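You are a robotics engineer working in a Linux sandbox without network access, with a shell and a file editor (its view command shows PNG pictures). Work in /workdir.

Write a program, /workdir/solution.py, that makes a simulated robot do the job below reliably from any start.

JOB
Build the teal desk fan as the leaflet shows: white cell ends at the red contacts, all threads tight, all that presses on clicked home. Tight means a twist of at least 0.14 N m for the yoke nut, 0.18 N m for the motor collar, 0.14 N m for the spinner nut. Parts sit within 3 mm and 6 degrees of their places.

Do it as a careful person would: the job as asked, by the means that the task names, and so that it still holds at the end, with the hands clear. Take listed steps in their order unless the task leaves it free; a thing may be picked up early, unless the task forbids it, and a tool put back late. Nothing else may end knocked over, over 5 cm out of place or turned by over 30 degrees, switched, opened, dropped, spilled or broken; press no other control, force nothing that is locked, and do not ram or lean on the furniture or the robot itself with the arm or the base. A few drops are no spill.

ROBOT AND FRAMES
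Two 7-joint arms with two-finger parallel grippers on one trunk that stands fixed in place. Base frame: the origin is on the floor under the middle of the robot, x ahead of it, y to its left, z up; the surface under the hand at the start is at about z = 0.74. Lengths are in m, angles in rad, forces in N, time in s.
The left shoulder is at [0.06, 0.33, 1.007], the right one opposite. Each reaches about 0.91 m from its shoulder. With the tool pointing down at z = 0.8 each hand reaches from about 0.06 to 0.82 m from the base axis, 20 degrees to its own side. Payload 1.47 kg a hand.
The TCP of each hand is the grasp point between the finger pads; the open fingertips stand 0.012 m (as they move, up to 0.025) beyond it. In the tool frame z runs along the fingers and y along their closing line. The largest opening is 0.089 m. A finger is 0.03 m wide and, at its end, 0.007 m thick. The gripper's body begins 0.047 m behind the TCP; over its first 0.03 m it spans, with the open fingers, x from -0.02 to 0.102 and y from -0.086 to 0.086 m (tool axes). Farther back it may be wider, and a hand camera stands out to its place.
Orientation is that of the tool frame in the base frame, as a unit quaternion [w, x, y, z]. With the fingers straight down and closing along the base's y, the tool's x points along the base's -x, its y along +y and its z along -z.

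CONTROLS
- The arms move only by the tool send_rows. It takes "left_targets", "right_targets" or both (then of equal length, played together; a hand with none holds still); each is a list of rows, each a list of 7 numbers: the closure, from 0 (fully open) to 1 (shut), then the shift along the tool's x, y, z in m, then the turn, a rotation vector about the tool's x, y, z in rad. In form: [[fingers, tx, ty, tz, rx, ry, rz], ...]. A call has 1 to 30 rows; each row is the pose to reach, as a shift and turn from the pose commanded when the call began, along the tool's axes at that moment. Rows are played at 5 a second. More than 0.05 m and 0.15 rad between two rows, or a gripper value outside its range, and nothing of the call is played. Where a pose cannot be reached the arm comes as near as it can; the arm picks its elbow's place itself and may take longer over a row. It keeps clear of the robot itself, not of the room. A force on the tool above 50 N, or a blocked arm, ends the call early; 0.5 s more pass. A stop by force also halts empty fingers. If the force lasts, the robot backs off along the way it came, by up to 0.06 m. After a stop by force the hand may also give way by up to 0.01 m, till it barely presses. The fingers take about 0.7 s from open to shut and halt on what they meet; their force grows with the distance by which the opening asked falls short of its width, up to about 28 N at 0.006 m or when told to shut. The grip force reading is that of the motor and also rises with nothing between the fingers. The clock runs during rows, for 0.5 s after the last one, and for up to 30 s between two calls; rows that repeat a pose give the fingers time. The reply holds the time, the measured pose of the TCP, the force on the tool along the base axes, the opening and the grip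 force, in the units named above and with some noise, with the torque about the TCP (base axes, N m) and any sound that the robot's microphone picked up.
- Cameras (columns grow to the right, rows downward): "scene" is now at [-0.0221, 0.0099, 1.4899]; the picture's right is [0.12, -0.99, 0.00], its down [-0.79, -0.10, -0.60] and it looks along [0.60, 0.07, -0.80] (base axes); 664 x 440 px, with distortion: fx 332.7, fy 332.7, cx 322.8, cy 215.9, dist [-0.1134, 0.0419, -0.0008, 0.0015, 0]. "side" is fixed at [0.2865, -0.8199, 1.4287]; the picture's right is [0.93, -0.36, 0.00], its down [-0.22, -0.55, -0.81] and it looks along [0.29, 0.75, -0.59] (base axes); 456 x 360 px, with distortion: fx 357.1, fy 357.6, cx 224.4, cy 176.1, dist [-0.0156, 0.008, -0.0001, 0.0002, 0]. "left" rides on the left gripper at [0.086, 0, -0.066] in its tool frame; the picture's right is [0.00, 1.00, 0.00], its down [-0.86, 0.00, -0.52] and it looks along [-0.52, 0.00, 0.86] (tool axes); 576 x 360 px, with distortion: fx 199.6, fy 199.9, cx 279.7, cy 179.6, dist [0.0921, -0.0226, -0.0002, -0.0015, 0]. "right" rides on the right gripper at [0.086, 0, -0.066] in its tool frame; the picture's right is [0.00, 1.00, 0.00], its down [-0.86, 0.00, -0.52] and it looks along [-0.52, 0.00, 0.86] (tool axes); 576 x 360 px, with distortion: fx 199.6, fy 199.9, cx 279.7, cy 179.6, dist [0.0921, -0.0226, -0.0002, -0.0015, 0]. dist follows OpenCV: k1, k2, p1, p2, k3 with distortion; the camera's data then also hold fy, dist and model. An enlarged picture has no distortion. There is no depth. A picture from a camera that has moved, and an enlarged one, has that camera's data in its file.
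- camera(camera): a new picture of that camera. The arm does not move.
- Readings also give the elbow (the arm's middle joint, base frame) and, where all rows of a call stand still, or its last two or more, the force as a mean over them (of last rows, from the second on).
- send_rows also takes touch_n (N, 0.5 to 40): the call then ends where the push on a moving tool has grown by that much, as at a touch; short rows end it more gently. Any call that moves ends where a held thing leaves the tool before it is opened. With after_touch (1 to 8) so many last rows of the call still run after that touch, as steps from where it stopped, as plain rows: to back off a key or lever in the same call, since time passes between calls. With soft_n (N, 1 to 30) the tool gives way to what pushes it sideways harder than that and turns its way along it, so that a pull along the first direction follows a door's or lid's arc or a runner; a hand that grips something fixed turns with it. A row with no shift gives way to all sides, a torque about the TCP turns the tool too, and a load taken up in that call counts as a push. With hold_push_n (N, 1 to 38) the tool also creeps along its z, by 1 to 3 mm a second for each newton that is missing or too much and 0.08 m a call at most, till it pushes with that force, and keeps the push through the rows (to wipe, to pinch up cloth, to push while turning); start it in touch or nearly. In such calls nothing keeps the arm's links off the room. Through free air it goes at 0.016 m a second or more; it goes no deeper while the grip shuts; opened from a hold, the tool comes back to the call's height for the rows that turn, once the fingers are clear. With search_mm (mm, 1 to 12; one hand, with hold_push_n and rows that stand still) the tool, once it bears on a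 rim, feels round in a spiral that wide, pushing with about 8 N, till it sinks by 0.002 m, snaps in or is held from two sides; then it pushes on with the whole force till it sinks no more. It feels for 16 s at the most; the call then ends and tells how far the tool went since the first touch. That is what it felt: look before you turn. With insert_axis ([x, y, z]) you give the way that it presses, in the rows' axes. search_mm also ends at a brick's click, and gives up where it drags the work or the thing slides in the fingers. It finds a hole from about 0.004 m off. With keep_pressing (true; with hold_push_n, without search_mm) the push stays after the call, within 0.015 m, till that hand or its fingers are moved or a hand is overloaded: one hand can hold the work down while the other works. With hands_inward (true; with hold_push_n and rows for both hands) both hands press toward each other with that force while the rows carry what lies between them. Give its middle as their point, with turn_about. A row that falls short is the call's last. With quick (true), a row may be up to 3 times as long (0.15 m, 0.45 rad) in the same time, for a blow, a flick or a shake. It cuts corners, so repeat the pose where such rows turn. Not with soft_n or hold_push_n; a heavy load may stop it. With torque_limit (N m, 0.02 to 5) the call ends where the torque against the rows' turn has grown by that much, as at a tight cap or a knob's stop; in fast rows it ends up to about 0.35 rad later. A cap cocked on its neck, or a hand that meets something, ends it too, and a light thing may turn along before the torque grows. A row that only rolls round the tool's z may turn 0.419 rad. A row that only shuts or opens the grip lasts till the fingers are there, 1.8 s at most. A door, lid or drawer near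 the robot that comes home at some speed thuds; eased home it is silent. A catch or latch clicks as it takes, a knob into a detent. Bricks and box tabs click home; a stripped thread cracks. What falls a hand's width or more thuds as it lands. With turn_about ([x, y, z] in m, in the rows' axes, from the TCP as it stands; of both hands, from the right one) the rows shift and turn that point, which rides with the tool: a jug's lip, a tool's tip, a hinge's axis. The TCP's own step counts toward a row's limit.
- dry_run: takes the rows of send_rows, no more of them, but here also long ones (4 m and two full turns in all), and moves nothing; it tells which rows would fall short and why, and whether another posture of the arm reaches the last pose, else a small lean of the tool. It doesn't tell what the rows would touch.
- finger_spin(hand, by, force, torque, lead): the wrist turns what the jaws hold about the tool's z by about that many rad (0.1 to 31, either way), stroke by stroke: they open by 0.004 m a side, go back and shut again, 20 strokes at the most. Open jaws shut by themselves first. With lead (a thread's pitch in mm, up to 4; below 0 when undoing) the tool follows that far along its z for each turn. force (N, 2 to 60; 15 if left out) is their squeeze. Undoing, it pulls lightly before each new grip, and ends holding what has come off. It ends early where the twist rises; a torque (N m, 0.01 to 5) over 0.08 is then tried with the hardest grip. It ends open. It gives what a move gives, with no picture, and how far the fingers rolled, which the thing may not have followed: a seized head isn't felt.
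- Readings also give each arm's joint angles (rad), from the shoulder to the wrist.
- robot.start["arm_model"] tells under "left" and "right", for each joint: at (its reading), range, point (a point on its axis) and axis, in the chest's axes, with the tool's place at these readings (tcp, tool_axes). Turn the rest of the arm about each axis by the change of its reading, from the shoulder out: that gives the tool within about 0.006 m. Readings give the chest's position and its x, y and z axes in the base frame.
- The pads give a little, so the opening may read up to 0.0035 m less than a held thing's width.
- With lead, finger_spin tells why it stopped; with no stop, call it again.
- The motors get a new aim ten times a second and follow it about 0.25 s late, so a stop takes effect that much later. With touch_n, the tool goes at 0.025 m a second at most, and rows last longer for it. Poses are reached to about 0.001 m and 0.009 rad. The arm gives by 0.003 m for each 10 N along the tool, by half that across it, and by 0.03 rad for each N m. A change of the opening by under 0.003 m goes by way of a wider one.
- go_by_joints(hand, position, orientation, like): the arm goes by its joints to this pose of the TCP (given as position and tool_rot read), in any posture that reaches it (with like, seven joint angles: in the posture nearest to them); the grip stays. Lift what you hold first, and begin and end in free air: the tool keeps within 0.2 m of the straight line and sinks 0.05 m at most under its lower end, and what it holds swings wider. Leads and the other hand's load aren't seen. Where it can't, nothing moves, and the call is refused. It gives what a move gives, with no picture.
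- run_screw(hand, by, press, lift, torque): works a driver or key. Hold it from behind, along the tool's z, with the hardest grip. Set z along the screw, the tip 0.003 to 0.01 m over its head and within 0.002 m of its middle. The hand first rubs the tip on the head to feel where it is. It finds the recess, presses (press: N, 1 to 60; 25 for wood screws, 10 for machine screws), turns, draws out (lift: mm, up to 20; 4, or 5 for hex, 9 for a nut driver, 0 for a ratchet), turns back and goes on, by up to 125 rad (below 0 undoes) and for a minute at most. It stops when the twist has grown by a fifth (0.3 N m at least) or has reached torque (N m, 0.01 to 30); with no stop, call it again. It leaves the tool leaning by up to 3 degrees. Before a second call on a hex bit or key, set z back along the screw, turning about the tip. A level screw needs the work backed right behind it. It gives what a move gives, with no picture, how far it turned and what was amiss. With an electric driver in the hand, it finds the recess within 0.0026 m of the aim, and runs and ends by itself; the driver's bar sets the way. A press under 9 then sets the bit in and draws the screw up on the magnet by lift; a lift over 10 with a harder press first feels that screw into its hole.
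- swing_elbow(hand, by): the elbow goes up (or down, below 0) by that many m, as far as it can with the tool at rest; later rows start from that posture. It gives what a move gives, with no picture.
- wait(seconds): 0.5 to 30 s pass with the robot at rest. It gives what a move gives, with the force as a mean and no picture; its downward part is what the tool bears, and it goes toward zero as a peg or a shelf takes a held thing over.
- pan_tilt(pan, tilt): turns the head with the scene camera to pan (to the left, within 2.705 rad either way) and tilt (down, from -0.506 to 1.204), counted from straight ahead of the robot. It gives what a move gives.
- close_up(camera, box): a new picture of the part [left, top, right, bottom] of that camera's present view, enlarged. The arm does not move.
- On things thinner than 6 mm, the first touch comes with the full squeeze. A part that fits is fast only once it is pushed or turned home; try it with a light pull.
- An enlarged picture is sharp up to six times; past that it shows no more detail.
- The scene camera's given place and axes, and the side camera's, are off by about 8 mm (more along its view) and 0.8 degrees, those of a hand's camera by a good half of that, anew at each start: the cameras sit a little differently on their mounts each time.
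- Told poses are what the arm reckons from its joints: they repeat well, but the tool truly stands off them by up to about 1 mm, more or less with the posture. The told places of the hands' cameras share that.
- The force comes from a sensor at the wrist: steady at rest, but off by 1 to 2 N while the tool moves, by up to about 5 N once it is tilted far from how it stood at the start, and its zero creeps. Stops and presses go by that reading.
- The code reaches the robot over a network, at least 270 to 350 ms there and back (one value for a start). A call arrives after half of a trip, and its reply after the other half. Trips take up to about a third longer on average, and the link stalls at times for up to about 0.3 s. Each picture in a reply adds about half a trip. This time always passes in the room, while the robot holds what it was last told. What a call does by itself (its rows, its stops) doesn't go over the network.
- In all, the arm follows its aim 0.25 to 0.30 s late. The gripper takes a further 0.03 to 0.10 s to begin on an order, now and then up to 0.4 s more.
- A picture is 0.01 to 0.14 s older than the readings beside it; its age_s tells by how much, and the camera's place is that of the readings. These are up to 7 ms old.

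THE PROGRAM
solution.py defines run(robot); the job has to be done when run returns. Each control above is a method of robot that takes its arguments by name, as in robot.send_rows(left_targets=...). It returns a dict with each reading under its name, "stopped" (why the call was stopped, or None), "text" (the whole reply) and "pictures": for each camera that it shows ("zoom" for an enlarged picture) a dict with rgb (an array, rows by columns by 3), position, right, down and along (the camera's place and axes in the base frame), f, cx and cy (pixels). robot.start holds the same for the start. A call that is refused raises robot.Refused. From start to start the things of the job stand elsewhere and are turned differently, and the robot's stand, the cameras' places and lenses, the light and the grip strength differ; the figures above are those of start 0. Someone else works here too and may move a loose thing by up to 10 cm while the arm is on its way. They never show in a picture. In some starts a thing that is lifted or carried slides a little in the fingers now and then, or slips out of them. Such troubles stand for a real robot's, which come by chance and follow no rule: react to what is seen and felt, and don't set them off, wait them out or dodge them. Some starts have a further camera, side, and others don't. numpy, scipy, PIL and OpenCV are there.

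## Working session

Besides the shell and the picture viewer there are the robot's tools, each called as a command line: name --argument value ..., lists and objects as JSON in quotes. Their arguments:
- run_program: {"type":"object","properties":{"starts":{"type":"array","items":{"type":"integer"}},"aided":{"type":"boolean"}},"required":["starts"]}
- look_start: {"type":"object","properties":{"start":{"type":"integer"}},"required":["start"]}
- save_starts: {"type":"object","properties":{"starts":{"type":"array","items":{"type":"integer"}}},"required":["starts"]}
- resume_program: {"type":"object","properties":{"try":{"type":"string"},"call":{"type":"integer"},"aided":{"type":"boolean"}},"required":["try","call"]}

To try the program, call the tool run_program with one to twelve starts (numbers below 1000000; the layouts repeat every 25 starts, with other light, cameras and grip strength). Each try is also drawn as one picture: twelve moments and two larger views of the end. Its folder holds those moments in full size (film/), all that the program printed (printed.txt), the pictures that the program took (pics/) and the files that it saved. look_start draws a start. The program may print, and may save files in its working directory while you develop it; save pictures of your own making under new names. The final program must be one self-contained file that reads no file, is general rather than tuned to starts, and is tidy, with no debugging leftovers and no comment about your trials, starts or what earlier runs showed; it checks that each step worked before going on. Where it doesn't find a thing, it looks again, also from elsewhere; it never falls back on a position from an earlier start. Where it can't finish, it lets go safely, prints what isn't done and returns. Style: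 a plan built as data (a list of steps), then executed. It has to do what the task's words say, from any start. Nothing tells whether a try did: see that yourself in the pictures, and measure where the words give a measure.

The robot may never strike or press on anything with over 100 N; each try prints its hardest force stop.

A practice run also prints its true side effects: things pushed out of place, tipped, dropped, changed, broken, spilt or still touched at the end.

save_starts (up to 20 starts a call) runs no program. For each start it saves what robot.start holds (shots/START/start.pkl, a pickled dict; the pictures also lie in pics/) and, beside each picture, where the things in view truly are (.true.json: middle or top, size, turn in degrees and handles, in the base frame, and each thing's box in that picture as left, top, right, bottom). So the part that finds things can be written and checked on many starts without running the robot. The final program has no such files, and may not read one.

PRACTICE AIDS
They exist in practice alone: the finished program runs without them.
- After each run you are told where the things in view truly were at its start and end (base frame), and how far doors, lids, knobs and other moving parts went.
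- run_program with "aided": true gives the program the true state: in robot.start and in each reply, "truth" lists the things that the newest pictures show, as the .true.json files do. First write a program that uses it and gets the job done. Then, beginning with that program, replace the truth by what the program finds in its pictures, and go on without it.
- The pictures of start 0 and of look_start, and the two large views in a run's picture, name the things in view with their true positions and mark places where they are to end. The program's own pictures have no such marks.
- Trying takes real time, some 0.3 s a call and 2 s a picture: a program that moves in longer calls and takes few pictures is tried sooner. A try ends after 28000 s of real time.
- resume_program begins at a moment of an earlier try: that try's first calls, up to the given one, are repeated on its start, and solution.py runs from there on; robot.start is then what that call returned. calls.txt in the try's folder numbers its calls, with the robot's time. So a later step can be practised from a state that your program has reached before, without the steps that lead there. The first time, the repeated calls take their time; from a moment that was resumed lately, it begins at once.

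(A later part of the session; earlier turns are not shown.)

```bash
cd /workdir; ls; wc -l src/*.py dev/*.py; ls runs | tail -30
```

```text
dev
pics
runs
shots
solution.py
src
src_0148
start0
v
   241 src/arm.py
   398 src/builder.py
   250 src/detect.py
   240 src/eyes.py
   103 src/geom.py
   123 src/grips.py
   391 src/handler.py
   130 src/parts.py
   199 src/picture.py
   189 src/shape.py
   132 src/world.py
    80 dev/base.py
    19 dev/build.py
    11 dev/calls.py
    16 dev/chroma.py
    25 dev/ck.py
   133 dev/hooks.py
    25 dev/kin.py
    36 dev/lay.py
     9 dev/leaf.py
    13 dev/lib.py
    61 dev/meas.py
    20 dev/mklay.py
    13 dev/mont.py
     9 dev/px.py
    17 dev/rect.py
     8 dev/rep.py
    13 dev/room.py
    21 dev/servo.py
    13 dev/show.py
   135 dev/sim.py
     4 dev/sub.py
     4 dev/t.py
     7 dev/tab.py
    12 dev/tcal.py
    41 dev/tdet.py
    31 dev/theld.py
    17 dev/tik.py
    32 dev/tsurvey.py
    51 dev/tune.py
    37 dev/x1.py
    40 dev/x2.py
    24 dev/x_hand.py
    37 dev/x_reach.py
    23 dev/xlib.py
  3433 total
015_start7
016_start2
016_start4
016_start5
016_start7
017_start2
017_start4
017_start5
017_start7
018_start5
019_start2
020_start2
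021_start28
021_start33
021_start37
021_start43
022_start0
023_start0
024_start34
024_start38
024_start39
024_start40
024_start41
024_start42
024_start44
024_start45
024_start46
024_start47
024_start48
024_start49
```

```bash
cd /workdir; cat src/builder.py
```

```text
# --------------------------------------------------------------------------
# Building the fan
# --------------------------------------------------------------------------

SEATED = 3 * MM
SQUARE = math.radians(1.0)
MISSES = np.array([(1, 0, 0), (-1, 0, 0), (0, 1, 0), (0, -1, 0), (1, 1, 0), (-1, -1, 0), (1, -1, 0), (-1, 1, 0)]) * MM


@dataclass(frozen=True)
class Thread:
    """A nut first bears start above its place and is down after about so many turns; the hand turns by stroke."""
    start: float = 0.0
    turns: float = 0.0
    stroke: float = 0.0
    torque: float = 0.0


@dataclass(frozen=True, eq=False)
class Step:
    """What is done with which part, the part that it goes on, and its place there.

    It first meets its host entry above that place. From view (back, up) the hand's camera sees both.
    It is pressed with up to force; to let go, each finger opens by spare. The camera keeps to the given sides.
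    """
    title: str
    action: str
    shape: Shape = None
    host: str = None
    place: np.ndarray = None
    entry: float = 0.0
    view: tuple = (0.0, 0.03)
    force: float = 4.0
    click: bool = False
    spare: float = 4 * MM
    thread: Thread = Thread()
    sides: tuple = None


class Builder(Handler):
    def __init__(self, robot):
        super().__init__(robot)
        self.robot, self.done, self.misses = robot, set(), 0

    def carry_out(self, step):
        """Tries a step, afresh after any trouble; tells whether it is done."""
        for _ in range(10):
            try:
                if self.done:
                    self.recover(step)
                getattr(self, step.action)(step)
            except (Trouble, self.robot.Refused) as trouble:
                print(f"{step.title}: {trouble}")
                trace("TROUBLE", trouble)
            if step in self.done:
                return True
        return False

    def recover(self, step):
        """Frees the hands and finds what is lost."""
        for arm in self.arms:
            if arm.held:
                self.set_down(arm, self.resting_place(arm))
            self.open_up(arm)
        for part in self.world.parts.values():
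            needed = part.shape is step.shape
            if part.pose is None and part.searches < 1 + 2 * needed:
                self.find(part)
                part.searches += all(arm.calibrated for arm in self.arms)
            if part.pose is None and needed:
                raise Trouble(f"the {part.name} is nowhere to be seen")

    def clear_hands(self):
        """Puts down what a hand holds, and takes the hands away."""
        for arm in self.arms:
            for _ in range(3):
                try:
                    if arm.held:
                        self.set_down(arm, self.resting_place(arm))
                    self.park(arm)
                    break
                except (Trouble, self.robot.Refused) as trouble:
                    print(f"clearing the {arm.side} hand: {trouble}")

    # Getting ready

    def survey(self, step):
        self.world.bench = flat(0.62, 0, TABLE_Z)
        for arm in self.arms:
            self.check(arm, arm.swing(arm.rest))
        self.eyes.find_bench()
        self.eyes.survey()
        self.done.add(step)

    def in_the_way(self, base, T):
        box = np.array([[BASE.corners.min(0), BASE.corners.max(0)]])
        return [part for part, gap in self.world.gaps(T, box, [base]).items() if gap + part.doubt < 0.022]

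    def choose_site(self, base):
        """A place for the base that both arms reach, away from the bench's edge and with little on it."""
        def cost(T):
            edge = apply(inv(self.world.bench), T[:3, 3])[0] - BENCH.corners[:, 0].min()
            things = sum(100 if part.shape is RACK else 1 for part in self.in_the_way(base, T))
            things += sum(100 * (norm(place - T[:3, 3]) < 0.06) for place in self.world.taken)
            return things + 25 * max(0, 0.19 - edge) + 60 * norm((T[:3, 3] - (0.41, 0, TABLE_Z)) * (1, 1.3, 1)) ** 2

        return min((flat(*place, -math.pi / 2) for place in grid((0.41, 0, TABLE_Z), 0.12, 0.015)), key=cost)

    def set_up(self, step):
        """Stands the base where both hands can work on it."""
        base = self.world.parts["base"]
        first, second = sorted(self.arms, key=lambda arm: norm(arm.shoulder - base.middle))
        if not first.calibrated:
            self.calibrate(first, base)
        if norm(base.pose[:3, 3] - self.site) > 0.02 or abs(yaw_of(base.pose) + math.pi / 2) > 0.1:
            T = self.choose_site(base)
            self.site = T[:3, 3]
            trace("site", self.site, [part.name for part in self.in_the_way(base, T)])
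            if not second.calibrated and second.sign * base.middle[1] > -0.1:
                self.calibrate(second, base)
            for part in self.in_the_way(base, T):
                self.fetch(part)
            self.set_down(self.bring(step, T), T)
        for arm in self.arms:
            if not arm.calibrated:
                self.calibrate(arm, base)
        base.fitted = True
        self.done.add(step)

    # Bringing a part

    def placings(self, arm, step, hold, width, T):
        """Costs and poses like T at which a hand can put a part so held, cheapest first."""
        found, alike = [], [part for part in self.world.loose() if part.shape is step.shape]
        for like in likenesses(step.shape, T):
            tool = like @ inv(hold)
            if step.sides and min(abs(wrap(yaw_of(inv(T) @ tool) - math.radians(side))) for side in step.sides) > 0.14:
                continue
            joints = arm.solve(tool)
            if joints is not None:
                room = self.world.room(arm, tool, min(OPEN, width + 4 * MM), alike)
                if min(distance + (thing.doubt if thing else FAR) for thing, distance in room.items()) > -0.5 * MM:
                    found.append((0.1 * joints[6] ** 2 + 0.3 * abs(yaw_of(tool)), like))
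        return sorted(found, key=lambda item: item[0])

    def fitting_grasps(self, parts, step, T):
        """Grasps with an upright hand after which the part can be put at T."""
        costs = {}
        upright = [part for part in parts if not toppled(part.pose)]
        for grasp in self.reachable(upright, functools.partial(named_grasps, grips=FITTING_GRIPS[step.shape])):
            arm, key = grasp.arm, (grasp.arm, grasp.hold.tobytes())
            if key not in costs:
                costs[key] = [cost for cost, _ in self.placings(arm, step, grasp.hold, grasp.width, T)]
            if costs[key]:
                grasp.cost += costs[key][0] + 0.5 * (norm(arm.pose[:3, 3] - arm.rest[:3, 3]) < 0.02)
                yield grasp

    def bring(self, step, T):
        """Picks up the step's part so that it can be put at T, after fetching it or standing it up if need be."""
        for _ in range(7):
            parts = [part for part in self.world.loose() if part.shape is step.shape]
            arm = self.pick(lambda: self.fitting_grasps(parts, step, T))
            if arm:
                return arm
            part = min(parts, key=lambda part: toppled(part.pose) + min(norm(part.middle - arm.shoulder) for arm in self.arms))
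            if not (toppled(part.pose) and self.stand_up(part)):
                self.fetch(part)
        raise Trouble(f"the {step.title} cannot be taken up")

    # Putting a part in

    def sight_up(self, arm, step):
        """Looks at the part in the hand and at its place; gives the part's pose at that place."""
        part, host = arm.held, self.world.parts[step.host]
        placings = self.placings(arm, step, arm.hold, arm.width, host.pose @ step.place)
        if not placings:
            raise Trouble(f"the {part.name} is not held so that it can be put in")
        like = placings[0][1]
        place = inv(host.pose) @ like
        self.travel(arm, like @ inv(arm.hold) @ pose((-step.view[0], 0, -step.entry - step.view[1])))
        self.feel(arm)
        picture = arm.photo(bounds(host.shape, host.pose, 10 * MM))
        picture.screen(part.shape, arm.pose @ arm.hold)
        sight = self.eyes.locate(host, picture)
        if sight.agreement < AGREED - 0.1:
            self.set_down(arm, self.resting_place(arm))
            self.park(arm)
            self.eyes.find_fan()
            raise Trouble(f"the {host.name} is not where it was")
        self.world.move_fan(host, sight.pose)
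        return host.pose @ place

    def offers(self, step):
        """Lowers the step's part onto its place; each further time it is lifted and aimed anew."""
        arm = self.bring(step, self.world.parts[step.host].pose @ step.place)
        for offer in range(4):
            miss = MISSES[self.misses % len(MISSES)] * (offer > 1)
            self.misses += offer > 1
            T = self.sight_up(arm, step) @ flat(yaw=step.thread.stroke / 2)
            goal = shifted(T @ inv(arm.hold), miss)
            above = raised(goal, step.entry + 0.6 * step.view[1])
            self.check(arm, arm.follow(above, raised(goal, step.entry + 4 * MM)))
            arm.tare()
            heights = [step.thread.start + k * MM for k in (5.7, 4.2, 3.2, 2.2)]
            reply = arm.follow(*(raised(goal, h) for h in heights if h < step.entry + 4 * MM), touch_n=3, step=2 * MM)
            trace("lower", (arm.pose - goal)[:3, 3] * 1000, arm.force, arm.sounds, reply["stopped"])
            self.check_hold(arm, reply)
            yield arm, T, goal
            trace("NOT HOME", (arm.pose - goal)[2, 3] * 1000, arm.sounds)
            self.check(arm, arm.follow(raised(arm.aim, (above - arm.aim)[2, 3])))
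        raise Trouble(f"the {arm.held.name} does not go home")

    def press(self, arm, goal, force, click=False):
        """Presses down little by little, up to a force or a click; gives the height above the goal."""
        for _ in range(60):
            height = (arm.pose - goal)[2, 3]
            if arm.push > force or height < -SEATED or click and arm.clicked and height < SEATED:
                break
            self.check(arm, arm.follow(raised(arm.aim, -0.7 * MM - 0.1 * MM * max(0, arm.push))))
            trace("press", (arm.aim - goal)[2, 3] * 1000, (arm.pose - goal)[:3, 3] * 1000, arm.force, arm.sounds)
        trace("height", height * 1000)
        return height

    def holds_fast(self, arm):
        """Tries with a light pull whether the part has caught."""
        here = arm.eased
        arm.follow(*[raised(here, 2.5 * MM)] * 3)
        fast = arm.push < -2.2
        trace("pull", arm.push, (arm.pose - here)[2, 3] * 1000, arm.sounds)
        arm.follow(here)
        return fast

    def finish(self, arm, step, T):
        """Lets go of the part at T and looks that it has stayed there."""
        part = arm.held
        arm.follow(arm.eased)
        part.fitted = True
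        self.done.add(step)
        self.let_go(arm, T, step.spare)
        sight = self.eyes.locate(part, arm.photo(bounds(part.shape, T, 15 * MM)))
        trace("after", part.name, twist(inv(self.world.parts[step.host].pose) @ sight.pose) * 1000, arm.sounds)
        if sight.agreement > AGREED and norm((sight.pose - T)[:3, 3]) < 5 * MM:
            part.pose = sight.pose
        elif sight.agreement < AGREED - 0.25:
            self.done.remove(step)
            part.lose()
            raise Trouble(f"the {part.name} has not stayed in its place")

    def put_in(self, step):
        """Lays a part into its place, and presses it until it clicks if it is one that does."""
        for arm, T, goal in self.offers(step):
            height = self.press(arm, goal, step.force, step.click)
            if height < SEATED and (arm.clicked or self.holds_fast(arm) if step.click else height > -SEATED):
                return self.finish(arm, step, T)

    # Threads

    def stroke(self, arm, T, angle):
        """Turns the nut in the hand about the axis of T; tells how far it went before the twist rose."""
        start = arm.aim
        on_axis = norm((T - start)[:2, 3]) < 0.1 * MM and tilt_of(start @ DOWN) < 1e-4
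        turns = [angle] if on_axis else np.linspace(0, angle, int(angle / 0.13) + 2)[1:]
        reply = arm.follow(*(turned_about(T, -turn, start) for turn in turns), torque_limit=0.09)
        trace("stroke", angle, (arm.pose @ arm.hold - T)[:3, 3] * 1000, arm.force, arm.twist, arm.gap * 1000, arm.sounds, reply["stopped"])
        self.check_hold(arm, reply)
        return yaw_of(inv(start) @ arm.pose) if reply["stopped"] else angle

    def grip_anew(self, arm, grip):
        """Opens the fingers, turns the hand back to the pose grip, and bears lightly on the nut again."""
        back = grip @ flat(yaw=yaw_of(inv(grip) @ arm.aim))
        self.check_hold(arm, arm.follow(arm.eased, arm.width + 8 * MM, back, grip, 0.0, raised(grip, -1.2 * MM)))

    def tighten(self, arm, stroke, torque):
        """Turns on slowly until the twist reaches the torque; tells whether it does so within the stroke."""
        for _ in range(int(stroke / 0.84)):
            if arm.twist > torque - 0.02:
                return True
            on = raised(arm.aim, -1.5 * MM * (arm.push < 5)) @ flat(yaw=0.84)
            reply = arm.follow(on, roll=0.035, torque_limit=torque - arm.twist)
            trace("tighten", torque, yaw_of(inv(on) @ arm.pose) + 0.84, arm.push, arm.twist, arm.gap * 1000, arm.sounds, reply["stopped"])
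            if "torque" in str(reply["stopped"]):
                return True
            self.check(arm, reply)
        return False

    def run_down(self, arm, thread, T):
        """Turns a nut stroke by stroke, and gently where it is due to be down; tells whether it is tight.

        It aims well over the torque asked for, and less far over it if the fingers slip on the nut.
        """
        grip = tool_down(*T[:2, 3], arm.pose[2, 3], heading_of(arm.aim))
        left, margin = thread.turns * 2 * math.pi - 0.5, 0.065
        while left > -(thread.turns + 1) * math.pi:
            height, angle = arm.pose[2, 3], min(left, thread.stroke) if left > 0 else thread.stroke
            turned = self.stroke(arm, T, angle)
            left -= max(turned, 0.1)
            grip = raised(grip, arm.pose[2, 3] - height)
            self.grip_anew(arm, grip)
            if turned < angle or -0.11 < left <= 0:
                if self.tighten(arm, thread.stroke, thread.torque + margin):
                    return True
                left, margin = left - thread.stroke, max(0.035, margin - 0.015)
                self.grip_anew(arm, grip)
        return False

    def screw_on(self, step):
        """Sets a nut on its thread, runs it down and tightens it."""
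        for arm, T, goal in self.offers(step):
            if self.press(arm, goal, 3) < step.thread.start + SEATED:
                if self.run_down(arm, step.thread, T):
                    return self.finish(arm, step, T)
                if self.holds_fast(arm):
                    print(f"Not done: the {step.title} is on its thread but does not get tight.")
                    return self.finish(arm, step, T)

    def yoke_askew(self, clips):
        """How far the yoke is turned on the shell, as the scene camera shows it by its clips."""
        shell, axis = self.world.parts["shell"], self.world.parts["yoke"].pose
        for arm in self.arms:
            self.park(arm)
        picture = self.eyes.scene.photo(np.vstack([bounds(part.shape, part.pose, 0.02) for part in self.world.fan()]))
        starts = (turned_about(axis, turn, shell.pose) for turn in np.arange(-0.75, 0.2, 0.15))
        seen = max((self.eyes.locate(shell, picture, T) for T in starts), key=lambda sight: sight.agreement)
        if seen.agreement < AGREED - 0.1:
            return 0.0
        self.world.move_fan(shell, turned_about(axis, yaw_of(inv(shell.pose) @ seen.pose), shell.pose))
        first, second = (self.eyes.locate(clip, picture, seen.pose @ inv(shell.pose) @ clip.pose) for clip in clips)
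        x, y = (inv(seen.pose) @ (first.pose - second.pose))[:2, 3]
        return wrap(math.atan2(y, x), math.pi) if min(first.agreement, second.agreement) > AGREED - 0.1 else 0.0

    def square_up(self, step):
        """Tightening turns the yoke in its play. The fingers, shutting round a clip, bring it back."""
        yoke, clips = self.world.parts["yoke"].pose, [part for part in self.world.fan() if part.shape is CLIP]
        for _ in range(3):
            askew = self.yoke_askew(clips)
            trace("askew", math.degrees(askew))
            if abs(askew) < SQUARE:
                break
            grasps = self.reachable(clips, functools.partial(named_grasps, grips=FITTING_GRIPS[CLIP]))
            outer = [grasp for grasp in grasps if norm((grasp.tool - yoke)[:2, 3]) > norm((grasp.part.pose - yoke)[:2, 3])]
            grasp = min(outer, key=lambda grasp: grasp.cost)
            arm, clip, gap = grasp.arm, grasp.part, grasp.width + 18 * MM
            self.travel(arm, grasp.lookout)
            sight = self.eyes.locate(clip, arm.photo(bounds(CLIP, clip.pose, 0.02)))
            if sight.agreement < AGREED:
                raise Trouble(f"the {clip.name} is not where it was")
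            square = turned_about(yoke, -askew, sight.pose)
            tool, clip.pose = square @ inv(clip.pose) @ grasp.tool, square
            self.check(arm, arm.follow(gap, backed(tool, grasp.depth + 8 * MM)))
            if not arm.follow(tool, touch_n=5)["stopped"]:
                arm.follow(grasp.width - 3 * MM, tool, tool)
                trace("squared", arm.gap * 1000, arm.force, arm.sounds)
            self.check(arm, arm.follow(gap, backed(tool, grasp.depth + 0.025)))
        self.done.add(step)


# --------------------------------------------------------------------------
# The plan, in the leaflet's order
# --------------------------------------------------------------------------

PLAN = [
    Step("survey of the bench", "survey"),
    Step("base", "set_up", BASE),
    *(Step("weight", "put_in", WEIGHT, "base", flat_mm(51.8 * k, 14, 4), 8 * MM, spare=1.7 * MM) for k in BOTH),
    *(Step("cell", "put_in", CELL, "base", flat_mm(0, y, 7.6), 14 * MM, force=22, click=True, spare=1.7 * MM)
      for y in CELL_ROWS),
    Step("dial board", "put_in", BOARD, "base", flat_mm(0, -42, 8), 6 * MM, force=14, click=True),
    Step("shell", "put_in", SHELL, "base", flat_mm(0, 0, 7), 37 * MM, (0.09, 0.03), force=14, click=True),
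    *(Step("knob", "put_in", KNOB, "shell", flat_mm(22 * k, -42, 28), 13 * MM, force=6, click=True) for k in BOTH),
    Step("yoke", "put_in", YOKE, "shell", flat_mm(0, 14, 27.3), 24 * MM),
    Step("yoke nut", "screw_on", NUT, "shell", flat_mm(0, 14, 32.9), 18 * MM, sides=(90, 270),
         thread=Thread(start=8 * MM, turns=6, stroke=1.7, torque=0.14)),
    Step("drum", "put_in", DRUM, "yoke", flat_mm(0, 0, 65.8), 47 * MM, (0.05, 0.02)),
    *(Step("clip", "put_in", CLIP, "yoke", flat_mm(76 * k, 0, 105.5), 9 * MM, force=10, click=True) for k in BOTH),
    Step("motor", "put_in", MOTOR, "drum", flat_mm(0, 0, 3.5), 18 * MM, (0.0, 0.04)),
    Step("motor collar", "screw_on", COLLAR, "motor", flat_mm(0, 0, 9.8), 46 * MM, (0.02, 0.02),
         thread=Thread(start=6.5 * MM, turns=3, stroke=2.8, torque=0.18)),
    Step("impeller", "put_in", IMPELLER, "motor", flat_mm(0, 0, 27.5), 29 * MM, (0.06, 0.03)),
    Step("spinner nut", "screw_on", SPINNER, "motor", flat_mm(0, 0, 46.5), 10 * MM,
         thread=Thread(start=5.5 * MM, turns=6, stroke=2.8, torque=0.14)),
    Step("yoke square on the shell", "square_up"),
    Step("grille", "put_in", GRILLE, "drum", flat_mm(0, 0, 47.5), 18 * MM, (0.07, 0.03), force=14, click=True),
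    Step("cap", "put_in", CAP, "grille", flat_mm(0, 0, 26.2), 7 * MM, force=10, click=True),
]


def run(robot):
    builder = Builder(robot)
    try:
        for step in PLAN:
            if not builder.carry_out(step):
                break
    finally:
        builder.clear_hands()
        missing = [step.title for step in PLAN if step not in builder.done]
        print("Not done: " + ", ".join(missing) + "." if missing else "All steps are done.")
```

```bash
cd /workdir; cat src/handler.py src/grips.py
```

```text
# --------------------------------------------------------------------------
# Handling: getting about, picking up, setting down
# --------------------------------------------------------------------------

LEANS = np.radians((0, 15, 26, 33, 38, 42, 46, 53))
SKEWS = (-45, -38, -30, -22, -15, -7, 7, 15, 22, 30, 38, 45)
RIGHTING_LEANS = np.radians((-33, 57))


class Handler:
    def __init__(self, robot):
        self.world = World()
        self.eyes = Eyes(robot, self.world)
        self.arms = [Arm(robot, "left"), Arm(robot, "right")]
        self.site = np.array([0.41, 0.0, TABLE_Z])
        self.failed = []

    # Getting about

    @staticmethod
    def lifted(arm, T, level):
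        """The pose raised to a level, and drawn in or straightened as far as the arm needs."""
        T = raised(T, max(0.0, level - T[2, 3]))
        inward, upright = (arm.shoulder - T[:3, 3]) * (1, 1, 0), rotvec(inv(T) @ tool_down(0, 0, 0, heading_of(T)))
        ways = (way for k in range(20) for way in (shifted(T, inward * 0.02 * k), T @ pose(rotvec=upright * 0.05 * k)))
        return next((way for way in ways if arm.solve(way) is not None), None)

    def passable(self, arm, start, end, need):
        """Whether the way by the joints from start to end keeps clear of everything."""
        load, but = ((arm.held.shape, arm.hold), [arm.held]) if arm.held else (None, [])
        first, last = (self.world.room(arm, arm.links(q)[0], arm.gap, but, load, q) for q in (start, end))
        count = int(max(np.abs(end - start)[:6].max() / 0.035, abs(end[6] - start[6]) / 0.15)) + 2
        for q in np.linspace(start, end, count + 1)[1:-1]:
            for thing, distance in self.world.room(arm, arm.links(q)[0], arm.gap, but, load, q).items():
                if distance < max(0, min(need, first.get(thing, FAR) - 1.5 * MM, last.get(thing, FAR) - 1.5 * MM)):
                    return False
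        return True

    def route(self, arm, goal, need):
        for level in (0, 0.83, 0.86, 0.89, 0.92, 0.95, 0.98, 1.02, 1.06, 1.12, 1.2):
            up, over = (self.lifted(arm, T, level) if level > T[2, 3] + 0.01 else None for T in (arm.pose, goal))
            for stops in ([over], [up], [up, over]) if level else ([],):
                if any(T is None or self.room_now(arm, T) < need for T in stops):
                    continue
                joints = [arm.joints] + [arm.solve(T) for T in stops + [goal]]
                if all(self.passable(arm, a, b, need) for a, b in zip(joints, joints[1:])):
                    return stops + [goal]
        return None

    def room_now(self, arm, T, gap=None):
        load, but = ((arm.held.shape, arm.hold), [arm.held]) if arm.held else (None, [])
        return self.world.least_room(arm, T, gap or arm.gap, but, load)

    def draw_clear(self, arm):
        """Lifts a hand straight up from between things."""
        heights = np.arange(0, 0.14, 0.015)
        height = next((h for h in heights if self.room_now(arm, raised(arm.aim, h)) > 8 * MM), 0)
        if height:
            self.check(arm, arm.follow(raised(arm.aim, height)))

    def open_up(self, arm):
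        """Opens an empty hand fully if there is room."""
        if not arm.held and arm.closure and self.room_now(arm, arm.pose, OPEN) > 8 * MM:
            arm.follow(OPEN)

    def travel(self, arm, goal):
        """Brings a hand to a pose in free air by a clear way, with the other arm out of its way."""
        for other in self.arms:
            if other is not arm and goal is not arm.rest:
                self.park(other)
        if arm.solve(goal) is None:
            raise Trouble(f"the {arm.side} arm cannot reach its next place")
        self.draw_clear(arm)
        stops = self.route(arm, goal, 0.02) or self.route(arm, goal, 0.008)
        if not stops:
            raise Trouble(f"the {arm.side} arm has no clear way")
        for T in stops:
            self.check(arm, arm.swing(T))
        self.open_up(arm)

    def park(self, arm):
        if norm(arm.pose[:3, 3] - arm.rest[:3, 3]) > 0.02:
            self.travel(arm, arm.rest)

    @staticmethod
    def check_hold(arm, reply):
        """Raises Trouble if the part has left the hand."""
        if arm.held and (arm.gap < arm.width - 4.5 * MM or "left the tool" in str(reply["stopped"])):
            part, arm.held = arm.held, None
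            part.lose(arm.pose[:3, 3])
            raise Trouble(f"the {part.name} has slipped out of the fingers")

    def check(self, arm, reply):
        """Raises Trouble if the part has left the hand or a move was cut short."""
        self.check_hold(arm, reply)
        if reply["stopped"]:
            raise Trouble(f"the {arm.side} arm was stopped: {reply['stopped']}")

    # The hand cameras

    def calibrate(self, arm, part):
        pictures = []
        self.park(next(other for other in self.arms if other is not arm))
        toward = math.atan2(*(part.middle - arm.shoulder)[1::-1])
        for roll, ahead, aside in ((-2.4, 0.05, 0.0), (-0.8, 0.02, 0.05), (0.8, 0.07, -0.05), (2.4, 0.03, 0.0)):
            T = tool_down(*part.middle[:2], TABLE_Z + 0.14, toward + roll * arm.sign) @ pose((ahead - 0.05, aside, 0))
            views = (self.lifted(arm, T, TABLE_Z + height) for height in (0.14, 0.17, 0.2))
            T = next((T for T in views if T is not None and self.world.least_room(arm, T, OPEN) > 0.015), None)
            if T is not None:
                self.travel(arm, T)
                pictures.append(arm.photo(bounds(part.shape, part.pose, part.doubt + 0.015)))
        self.eyes.calibrate(arm, part, pictures)
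        self.eyes.glance(arm.photo(), self.world.seen_from_afar())

    # Picking up

    def reachable(self, parts, grasps):
        """Those of grasps(arm, part) that an arm can reach, whatever stands in their way, unless they failed twice."""
        for arm, part in itertools.product(self.arms, parts):
            for grasp in grasps(arm, part) if arm.sign * part.middle[1] > -0.14 and arm.calibrated else ():
                joints = arm.solve(grasp.tool)
                lookout = None if joints is None else arm.solve(grasp.lookout)
                if lookout is not None and abs(joints[6] - lookout[6]) < 1 and grasp.width + grasp.slack < OPEN:
                    grasp.cost += 0.1 * joints[6] ** 2 + 0.3 * abs(joints[4]) + 5 * max(0, 0.8 - joints[3])
                    failures = sum(grasp.resembles(other) for other in self.failed)
                    grasp.cost += 2 * norm(grasp.tool[:2, 3] - arm.shoulder[:2]) + 4 * failures
                    if failures < 2:
                        yield grasp

    def hindrances(self, grasp):
        """What is in the way of a grasp; sets how far the fingers open for it, and adds the cost of a tight fit."""
        arm, part = grasp.arm, grasp.part
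        for spare, cost in ((8 * MM, 0.0), (4 * MM, 0.5), (2.2 * MM, 1.5)):
            grasp.gap = min(OPEN, grasp.width + grasp.slack + 2 * spare)
            rooms = [self.world.room(arm, backed(grasp.tool, back), grasp.gap) for back in (0, 0.025, 0.05)]
            rooms.append(self.world.room(arm, grasp.lookout, OPEN))
            rooms.append(self.world.room(arm, raised(grasp.tool, 0.02), grasp.width, [part]))
            least = {thing: min(room.get(thing, FAR) for room in rooms) for thing in set().union(*rooms)}
            least[part] = least.get(part, FAR) + part.doubt + 2 * MM
            least[None] += 0.0 if least[None] < 3 * MM else FAR
            if part.shape is CELL:
                least[self.world.parts["rack"]] = least.get(self.world.parts["rack"], FAR) + self.world.parts["rack"].doubt + 2 * MM
            blocking = {thing for thing, distance in least.items() if distance < 2 * MM}
            if not blocking:
                grasp.cost += cost + 1.5 * ramp(min(d for thing, d in least.items() if thing is not part), 0.015, 0)
                break
        return blocking

    def best_grasp(self, grasps):
        best = None
        for grasp in sorted(grasps, key=lambda grasp: grasp.cost):
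            if best and grasp.cost >= best.cost:
                break
            if not self.hindrances(grasp) and (not best or grasp.cost < best.cost):
                best = grasp
        return best

    def look_at(self, arm, part):
        """Measures a loose part from where the hand is."""
        picture = arm.photo(bounds(part.shape, part.pose, part.doubt + 0.035))
        radius = 1.5 * part.doubt + 8 * MM
        sight = self.eyes.spot(part, picture, radius)
        if (part.unsure or sight.score < 0.75) and not part.aslant:
            other = self.eyes.spot(part, picture, radius + 8 * MM, any_way=True)
            sight = other if part.unsure or other.score > sight.score + 0.1 else sight
        part.unsure = False
        if sight.score < LIKELY and sight.agreement * sight.share < 0.65:
            part.lose()
            raise Trouble(f"the {part.name} is not where it was seen")
        self.eyes.settle(part, sight.pose)
        self.eyes.glance(picture, self.world.seen_from_afar())
        if part.shape is CELL:
            part.aslant = self.world.on_rack(part.pose) or part.middle[2] > TABLE_Z + CELL.middle[2] + 2 * MM
        if part.aslant:
            here = arm.aim
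            aside = max((here @ pose((0, 0.05 * k, -0.01)) for k in BOTH), key=lambda T: self.world.least_room(arm, T, OPEN))
            self.check(arm, arm.follow(aside))
            part.pose = self.eyes.triangulate(part, [picture, arm.photo(bounds(part.shape, part.pose, 0.02))]).pose
            self.check(arm, arm.follow(here))

    def pick(self, options):
        """Picks a part up by the best of the grasps that options() gives, as seen from close by."""
        grasp = self.best_grasp(options())
        for _ in range(4):
            if grasp is None:
                return None
            arm, part, lookout = grasp.arm, grasp.part, grasp.lookout
            self.failed.append(grasp)
            self.travel(arm, lookout)
            self.look_at(arm, part)
            self.failed.pop()
            grasps = list(options())
            for other in grasps:
                turn = norm(rotvec(inv(lookout) @ other.tool))
                other.near = other.arm is arm and other.part is part and turn < 0.5 and norm((other.lookout - lookout)[:3, 3]) < 0.04
                other.cost += turn if other.near else 3
            grasp = self.best_grasp(grasps)
            if grasp and grasp.near:
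                self.failed.append(grasp)
                self.take(grasp)
                self.failed.pop()
                self.check(arm, arm.follow(raised(arm.aim, 0.025)))
                return arm
        return None

    def take(self, grasp):
        """Brings the fingers down round a part and shuts them."""
        arm, part = grasp.arm, grasp.part
        stopped = arm.follow(grasp.gap, backed(grasp.tool, grasp.depth + 8 * MM), touch_n=7)["stopped"]
        if not stopped:
            picture = self.eyes.among_others(part, arm.photo(bounds(part.shape, part.pose, 0.015)))
            sight = fit(part.shape, [picture], part.pose, on_level(part.shape, 2 * MM, 0.02, part.pose), 2 * MM)
            trace("last look", part.name, sight.agreement, sight.share, sight.values * 1000, sight, picture, part.shape)
            if sight.agreement < 0.3:
                arm.follow(grasp.lookout, OPEN)
                part.doubt = 0.03
                raise Trouble(f"the {part.name} is no longer under the hand")
            stopped = arm.follow(grasp.tool, touch_n=7)["stopped"] or arm.follow(0.0)["stopped"]
        trace("shut", part.name, arm.gap * 1000, grasp.width * 1000, arm.force, stopped)
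        if stopped or not -4 * MM < arm.gap - grasp.width < grasp.slack + 1.5 * MM:
            arm.follow(grasp.gap, grasp.lookout, OPEN)
            part.doubt, part.unsure = 0.01, True
            raise Trouble(f"the fingers did not get the {part.name}")
        arm.held, arm.hold, arm.width = part, inv(arm.pose) @ grasp.tool @ grasp.hold, grasp.width
        arm.hold[1, 3] = grasp.hold[1, 3]
        part.unsure, part.aslant = part.aslant and part.shape is not CELL or toppled(part.pose), False

    def feel(self, arm):
        """Looks how the part sits in the fingers: as it was taken, unless it has clearly slid, turned or swung."""
        part, shape = arm.held, arm.held.shape
        picture = arm.photo(bounds(shape, arm.pose @ arm.hold, 12 * MM))
        T, pads = arm.pose @ arm.hold, arm.pose @ pose((0, 0, fingertip(arm.width) - 5 * MM))
        spin, upright = 0.004 * bool(shape.period), flat(*pads[:3, 3], heading_of(pads))
        lower = raised(T, -2.5 * MM)
        sights = [(0.0, fit(shape, [picture], T, (2 * MM, 0.6 * MM, 0.3 * MM, 0.001, 0.003, spin), 2 * MM, pads)),
                  (0.12, fit_widely(shape, picture, lower, (0.3 * MM, 0.6 * MM, 2.5 * MM, 0.001, 0.003, spin), upright)),
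                  (0.33, fit_widely(shape, picture, lower, (2 * MM, 0.6 * MM, 2 * MM, 0.002, 0.08, 2 * spin), pads))]
        if shape in HELD_BY_A_ROUND:
            sights.append((0.18, fit_widely(shape, picture, T, (2 * MM, 0.6 * MM, 2 * MM, 0.002, 0.003, 0.05), pads)))
        ratings = [(sight.agreement > AGREED) * (sight.agreement - handicap) for handicap, sight in sights]
        sight = sights[np.argmax(ratings)][1]
        trace("held", part.name, ("firm", "SUNK", "SWUNG", "TURNED")[np.argmax(ratings)], *(one.agreement for _, one in sights),
              twist(inv(pads) @ sight.pose @ inv(T) @ pads) * 1000, sight, picture, shape)
        if sight.agreement > AGREED:
            arm.hold = inv(arm.pose) @ sight.pose

    # Finding what is lost

    def two_views(self, centre, radius):
        """Two pictures of a place, from above and a hand's width apart; none if no hand can get there."""
        for arm in sorted((arm for arm in self.arms if arm.calibrated), key=lambda arm: norm(arm.shoulder - centre)):
            toward = math.atan2(*(centre - arm.shoulder)[1::-1])
            for height, lean in itertools.product(radius + np.array([0.14, 0.18, 0.22, 0.28]), (0.45, 0.65, 0.9)):
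                T = tool_down(*centre, toward, lean)
                T = shifted(T, -T[:3, :3] @ (arm.mount[:3, 3] + arm.mount[:3, 2] * height))
                first, second = (T @ pose((0, 0.045 * k, 0)) for k in BOTH)
                if min(self.world.least_room(arm, at, OPEN) for at in (first, T, second)) > 0.015:
                    region = np.vstack([grid(centre + UP * rise, radius + 0.02, radius / 3) for rise in (0, 0.05)])
                    self.travel(arm, first)
                    picture = arm.photo(region)
                    self.check(arm, arm.follow(second))
                    return [picture, arm.photo(region)]
        return []

    def leads(self, part):
        """Places where a lost part may be, each with a radius, the likeliest first."""
        for arm in self.arms:
            self.park(arm)
        sights = self.eyes.candidates(part, self.eyes.overview(), self.world.places(1.5 * coarseness(part.shape)))
        for sight in sights[:3]:
            trace("candidate", part.name, sight.score, apply(sight.pose, part.shape.middle), tilt_of(sight.pose))
            if sight.score > 0.5:
                yield apply(sight.pose, part.shape.middle), 0.03 + part.shape.radius
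        large = [other.middle for other in self.world.standing([self.world.leaflet]) if other.shape.radius > 0.065]
        near = max(large, key=lambda middle: middle[2], default=self.site) if part.last_seen is None else part.last_seen
        for places in ([near], large, self.world.places(0.17) + (0.07, 0.07, 0)):
            for place in sorted(places, key=lambda place: norm(place - near)):
                yield place, 0.12

    def find(self, part):
        """Looks for a lost part, from afar and then from close by; tells whether it is found."""
        seen = []
        for place, radius in self.leads(part):
            centre = np.r_[place[:2], TABLE_Z]
            if any(norm(centre - other) + radius < reach + 0.04 and radius <= reach for other, reach in seen):
                continue
            seen.append((centre, radius))
            pictures = self.two_views(centre, radius)
            trace("VIEWS", part.name, centre, radius, pictures)
            if pictures and any(look(part, pictures, centre, radius) for look in (self.eyes.on_mat, self.eyes.on_things)):
                self.eyes.glance(pictures[0], [other for other in self.world.loose() if other is not part], 0.025)
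                return True
        return False

    # Setting down

    def let_go(self, arm, T, spare=5 * MM):
        """Opens the fingers a little and draws them off the part, which is left at T."""
        part, arm.held = arm.held, None
        part.pose, part.doubt, part.pixel = T, 0.0, None
        back = fingertip(arm.width) - apply(arm.hold, part.shape.corners)[:, 2].min() + 0.025
        self.check(arm, arm.follow(min(OPEN, max(arm.width, arm.gap) + 2 * spare), backed(arm.aim, back)))
        self.open_up(arm)

    @staticmethod
    def releasing(arm, T):
        """The tool pose that puts the held part at T, or as near above it as the hand can come."""
        tool = T @ inv(arm.hold)
        lowest = min(hand_corners(tool, gap)[:, 2].min() for gap in (arm.width, min(OPEN, arm.width + 0.01)))
        return raised(tool, max(0.0, TABLE_Z + MM - lowest))

    def set_down(self, arm, T):
        """Sets what the hand holds on the bench at T."""
        self.travel(arm, raised(self.releasing(arm, T), 0.025))
        self.feel(arm)
        tool = self.releasing(arm, T)
        if not arm.follow(raised(tool, 0.02), raised(tool, 5 * MM), touch_n=6)["stopped"]:
            arm.follow(raised(tool, -7 * MM), touch_n=3, step=3 * MM)
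        trace("set down", (arm.pose - tool)[:3, 3] * 1000, arm.force)
        part = arm.held
        if (arm.pose - tool)[2, 3] > 4.5 * MM:
            self.world.taken.append(T[:3, 3])
            self.check(arm, arm.follow(raised(tool, 0.04)))
            raise Trouble(f"something lies under the {part.name}")
        self.let_go(arm, T)
        part.unsure |= toppled(T)
        part.doubt = 0.012 if part.unsure else 3 * MM

    def resting_place(self, arm, rest=None):
        """A free place on the bench for what the hand holds, lying like rest, from which a hand can take it again."""
        part = arm.held
        if rest is None:
            rest = arm.pose @ arm.hold
            rest = rest if toppled(rest) and part.shape is not CELL else np.eye(4)
        rest = grounded(part.shape, rest)
        places = self.world.places(0.02)
        reach = np.linalg.norm(places[:, :2] - arm.shoulder[:2], axis=1)
        radius = np.linalg.norm(apply(rest, part.shape.corners)[:, :2], axis=1).max()
        free = self.world.free_floor(places, [part]) - radius
        off_site = np.linalg.norm(places - self.site, axis=1) - radius
        cost = np.abs(reach - 0.5) + 4 * np.maximum(0, 0.07 - free) + 3 * np.maximum(0, 0.2 - off_site)
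        cost += 0.3 * np.linalg.norm(places - arm.pose[:3, 3], axis=1) + np.maximum(0, -arm.sign * places[:, 1])
        usable = (free > 0.02) & (off_site > 0.12) & (reach > 0.33) & (reach < 0.68)
        heading = heading_of(rest @ inv(arm.hold))
        for place in places[usable][np.argsort(cost[usable])][:200:2]:
            toward = math.atan2(*(place - arm.shoulder)[1::-1])
            for turn in (0, 0.5, -0.5, 1.2, -1.2, 2.0, -2.0):
                T = flat(*place, toward + turn - heading) @ rest
                tool = self.releasing(arm, T)
                rooms = (self.world.room(arm, at, OPEN, [part]) for at in (tool, raised(tool, 0.02), backed(tool, 0.06)))
                if all(distance > (0.015 if thing else 0) for room in rooms for thing, distance in room.items()):
                    return T
        raise Trouble(f"there is no free place for the {part.name}")

    def stand_up(self, part):
        """Turns a toppled part back by a quarter turn, if a hand can get at it for that."""
        def grasps(arm, part):
            for grasp in toppled_grasps(arm, part, RIGHTING_LEANS):
                if grasp.tool[:3, 2] @ part.pose[:3, 2] < 0 or part.pose[2, 2] < -0.8:
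                    yield grasp

        arm = self.pick(lambda: self.reachable([part], grasps))
        if arm:
            lean = max(RIGHTING_LEANS, key=lambda lean: abs(lean - lean_of(arm.pose)))
            rest = tool_down(0, 0, 0, 0, lean) @ arm.hold
            self.set_down(arm, self.resting_place(arm, rest if toppled(rest) else np.eye(4)))
        return arm

    def fetch(self, part, depth=0):
        """Brings a part that is too far off or hemmed in to a free place, after whatever is in the way."""
        def options(skews=(0,)):
            if toppled(part.pose):
                return self.reachable([part], functools.partial(toppled_grasps, leans=LEANS))
            grips = FETCHING_GRIPS[part.shape]
            return self.reachable([part], functools.partial(named_grasps, grips=grips, leans=LEANS, skews=skews))

        arm = self.pick(options)
        if not arm:
            self.eyes.check_leaflet()
            options = functools.partial(options, (0, *SKEWS) if part.shape.period else (0, -7, 7))
            arm = self.pick(options)
        if arm:
            return self.set_down(arm, self.resting_place(arm))
        loose = set(self.world.loose()) - {part}
        blocking = [things for things in map(self.hindrances, sorted(options(), key=lambda grasp: grasp.cost)) if things <= loose]
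        if not blocking or depth > 1:
            raise Trouble(f"the {part.name} cannot be reached")
        for other in min(blocking, key=len):
            self.fetch(other, depth + 1)


# --------------------------------------------------------------------------
# Ways to take hold of the parts
# --------------------------------------------------------------------------

@dataclass(frozen=True)
class Grip:
    """The fingers close on width round the place at, their tips as low as tip (mm, in the part's frame).

    turns are the sides (degrees) on which the hand's camera may be.
    """
    width: float
    tip: float
    turns: tuple = (0,)
    at: tuple = (0, 0)
    cost: float = 0.0

    def tool(self, turn, lean=0.0):
        """The tool's pose in the part's frame."""
        heel = 11.5 * np.clip(lean / 0.6, -1, 1)
        height = self.tip + (15.5 - abs(heel)) * abs(math.sin(lean))
        tips = tool_down(self.at[0] * MM, self.at[1] * MM, height * MM, math.radians(turn), lean)
        return tips @ pose((heel * MM, 0, -fingertip(self.width * MM)))


EVERY_SIDE = tuple(range(0, 360, 15))

FITTING_GRIPS = {
    BASE: [Grip(73.3, 12.5, (90, 270), (0, -4))],
    WEIGHT: [Grip(64, 10.5, (0,)), Grip(12, 12, (90,), cost=0.5)],
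    CELL: [Grip(18.4, 3.5, (0, 180))],
    BOARD: [Grip(49.7, 15, (90,)), Grip(21.2, 7, (0,), cost=1.0)],
    SHELL: [Grip(8, 33.5, EVERY_SIDE, (0, 14))],
    KNOB: [Grip(20, 3)],
    YOKE: [Grip(8, 68, (90, 270), (76, 0))],
    NUT: [Grip(30, 5)],
    DRUM: [Grip(38, 7, (90,)), Grip(38, 7, (60, 75, 105, 120), cost=0.5), Grip(38, 7, (0, 30, 150), cost=1.0)],
    CLIP: [Grip(31, 4, (0, 180), (6, 0))],
    MOTOR: [Grip(22, 17.5, (90,))],
    COLLAR: [Grip(46.3, 4)],
    IMPELLER: [Grip(26, 12.7, (0, 18, 36, 54))],
    SPINNER: [Grip(22.4, 2.5)],
    GRILLE: [Grip(42.2, 25)],
    CAP: [Grip(38, 6.5)],
}

FETCHING_GRIPS = {
    **FITTING_GRIPS,
    WEIGHT: [Grip(12, 3, (90,)), Grip(64, 3, (0,), cost=0.3)],
    CELL: [Grip(18.4, tip, (0, 180), (x, 0), abs(x) / 20 + tip / 5) for x in (0, -12, 12, -24, 24) for tip in (3.5, 6.5)],
    BOARD: [Grip(49.7, 12, (90,)), Grip(21.2, 3, (0,))],
    YOKE: [Grip(8, 55, (90, 270), (76, 0)), Grip(26, 55, (0, 180), (76, 0), cost=0.3)],
    DRUM: [Grip(38, 6, EVERY_SIDE[:12])],
    CLIP: [Grip(14, 2.5, (90,)), Grip(31, 2.5, (0,))],
    MOTOR: [Grip(22, 4, (90,)), Grip(28, 4, (0, 15, 30, 150, 165))],
    CAP: [Grip(38, 2.5)],
}

HELD_BY_A_ROUND = (BOARD, SHELL, DRUM, IMPELLER)
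HANDLES = {YOKE: slice(1, 3), BOARD: slice(2), COLLAR: slice(1, 2)}


def likenesses(shape, T):
    """The poses in which a shape looks as it does at T."""
    step = shape.period or math.radians(15)
    return [T @ flat(yaw=k * step) for k in range(round(2 * math.pi / step))]


@dataclass
class Grasp:
    """hold is the part's pose in the tool's frame. The fingers may meet it up to slack sooner than at width."""
    arm: Arm
    part: Part
    tool: np.ndarray
    hold: np.ndarray
    width: float
    cost: float
    slack: float = 0.0
    gap: float = OPEN
    near: bool = False

    @property
    def depth(self):
        """How far the hand must draw back for its fingertips to be clear of the part."""
        return fingertip(self.width) - apply(self.hold, self.part.shape.corners)[:, 2].min()

    def resembles(self, other):
        apart = norm(rotvec(inv(self.tool) @ other.tool)) + 30 * norm((self.tool - other.tool)[:3, 3]) if other.part is self.part else 1
        return other.arm is self.arm and apart < 0.7

    @property
    def lookout(self):
        return backed(self.tool, max(self.depth + 0.035, 0.9 * self.part.shape.radius + 0.01))


def named_grasps(arm, part, grips, leans=(0.0,), skews=(0,)):
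    """The grasps that grips stand for. With a skew (degrees) the closing fingers turn the part into line."""
    for grip, lean, skew in itertools.product(grips, leans, skews):
        slack = 0.7 * MM * abs(skew) if part.shape.period else 0.0
        for turn in grip.turns:
            tool, hold = grip.tool(turn + skew, lean), inv(grip.tool(turn, lean))
            for T in likenesses(part.shape, part.pose):
                yield Grasp(arm, part, T @ tool, hold, grip.width * MM, grip.cost + 2 * lean + abs(skew) / 10, slack)


def toppled_grasps(arm, part, leans):
    """Grasps whose closing line is the axis about which the part has fallen over."""
    top, shape = part.pose[:3, 2], part.shape
    if shape.period:
        lines = [line * k for line in part.pose[:3, :2].T for k in BOTH if abs(line[2]) < 0.5]
    elif top[2] > -0.9:
        lines = [np.cross(top, UP) / norm(top[:2]) * k for k in BOTH]
    else:
        lines = [T[:3, 0] for T in likenesses(shape, part.pose)]
    for solid, line, lean in itertools.product(shape.solids[HANDLES.get(shape, slice(1))], lines, leans):
        frame = flat(yaw=math.atan2(-line[0], line[1])) @ pose(rotvec=(math.asin(line[2]), 0, 0))
        corners, floor = apply(inv(frame) @ part.pose, solid.corners), apply(inv(frame) @ part.pose, shape.corners)[:, 2].min()
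        x, y, z = (corners.min(0) + corners.max(0)) / 2
        for depth, cost in ((12, 0.0), (3, 1.0)):
            grip = Grip(np.ptp(corners[:, 1]) / MM, max(2.5, (z - floor) / MM - depth))
            tool = frame @ flat(x, y, floor) @ grip.tool(0, lean)
            yield Grasp(arm, part, tool, inv(tool) @ part.pose, grip.width * MM, abs(lean) + cost)
```

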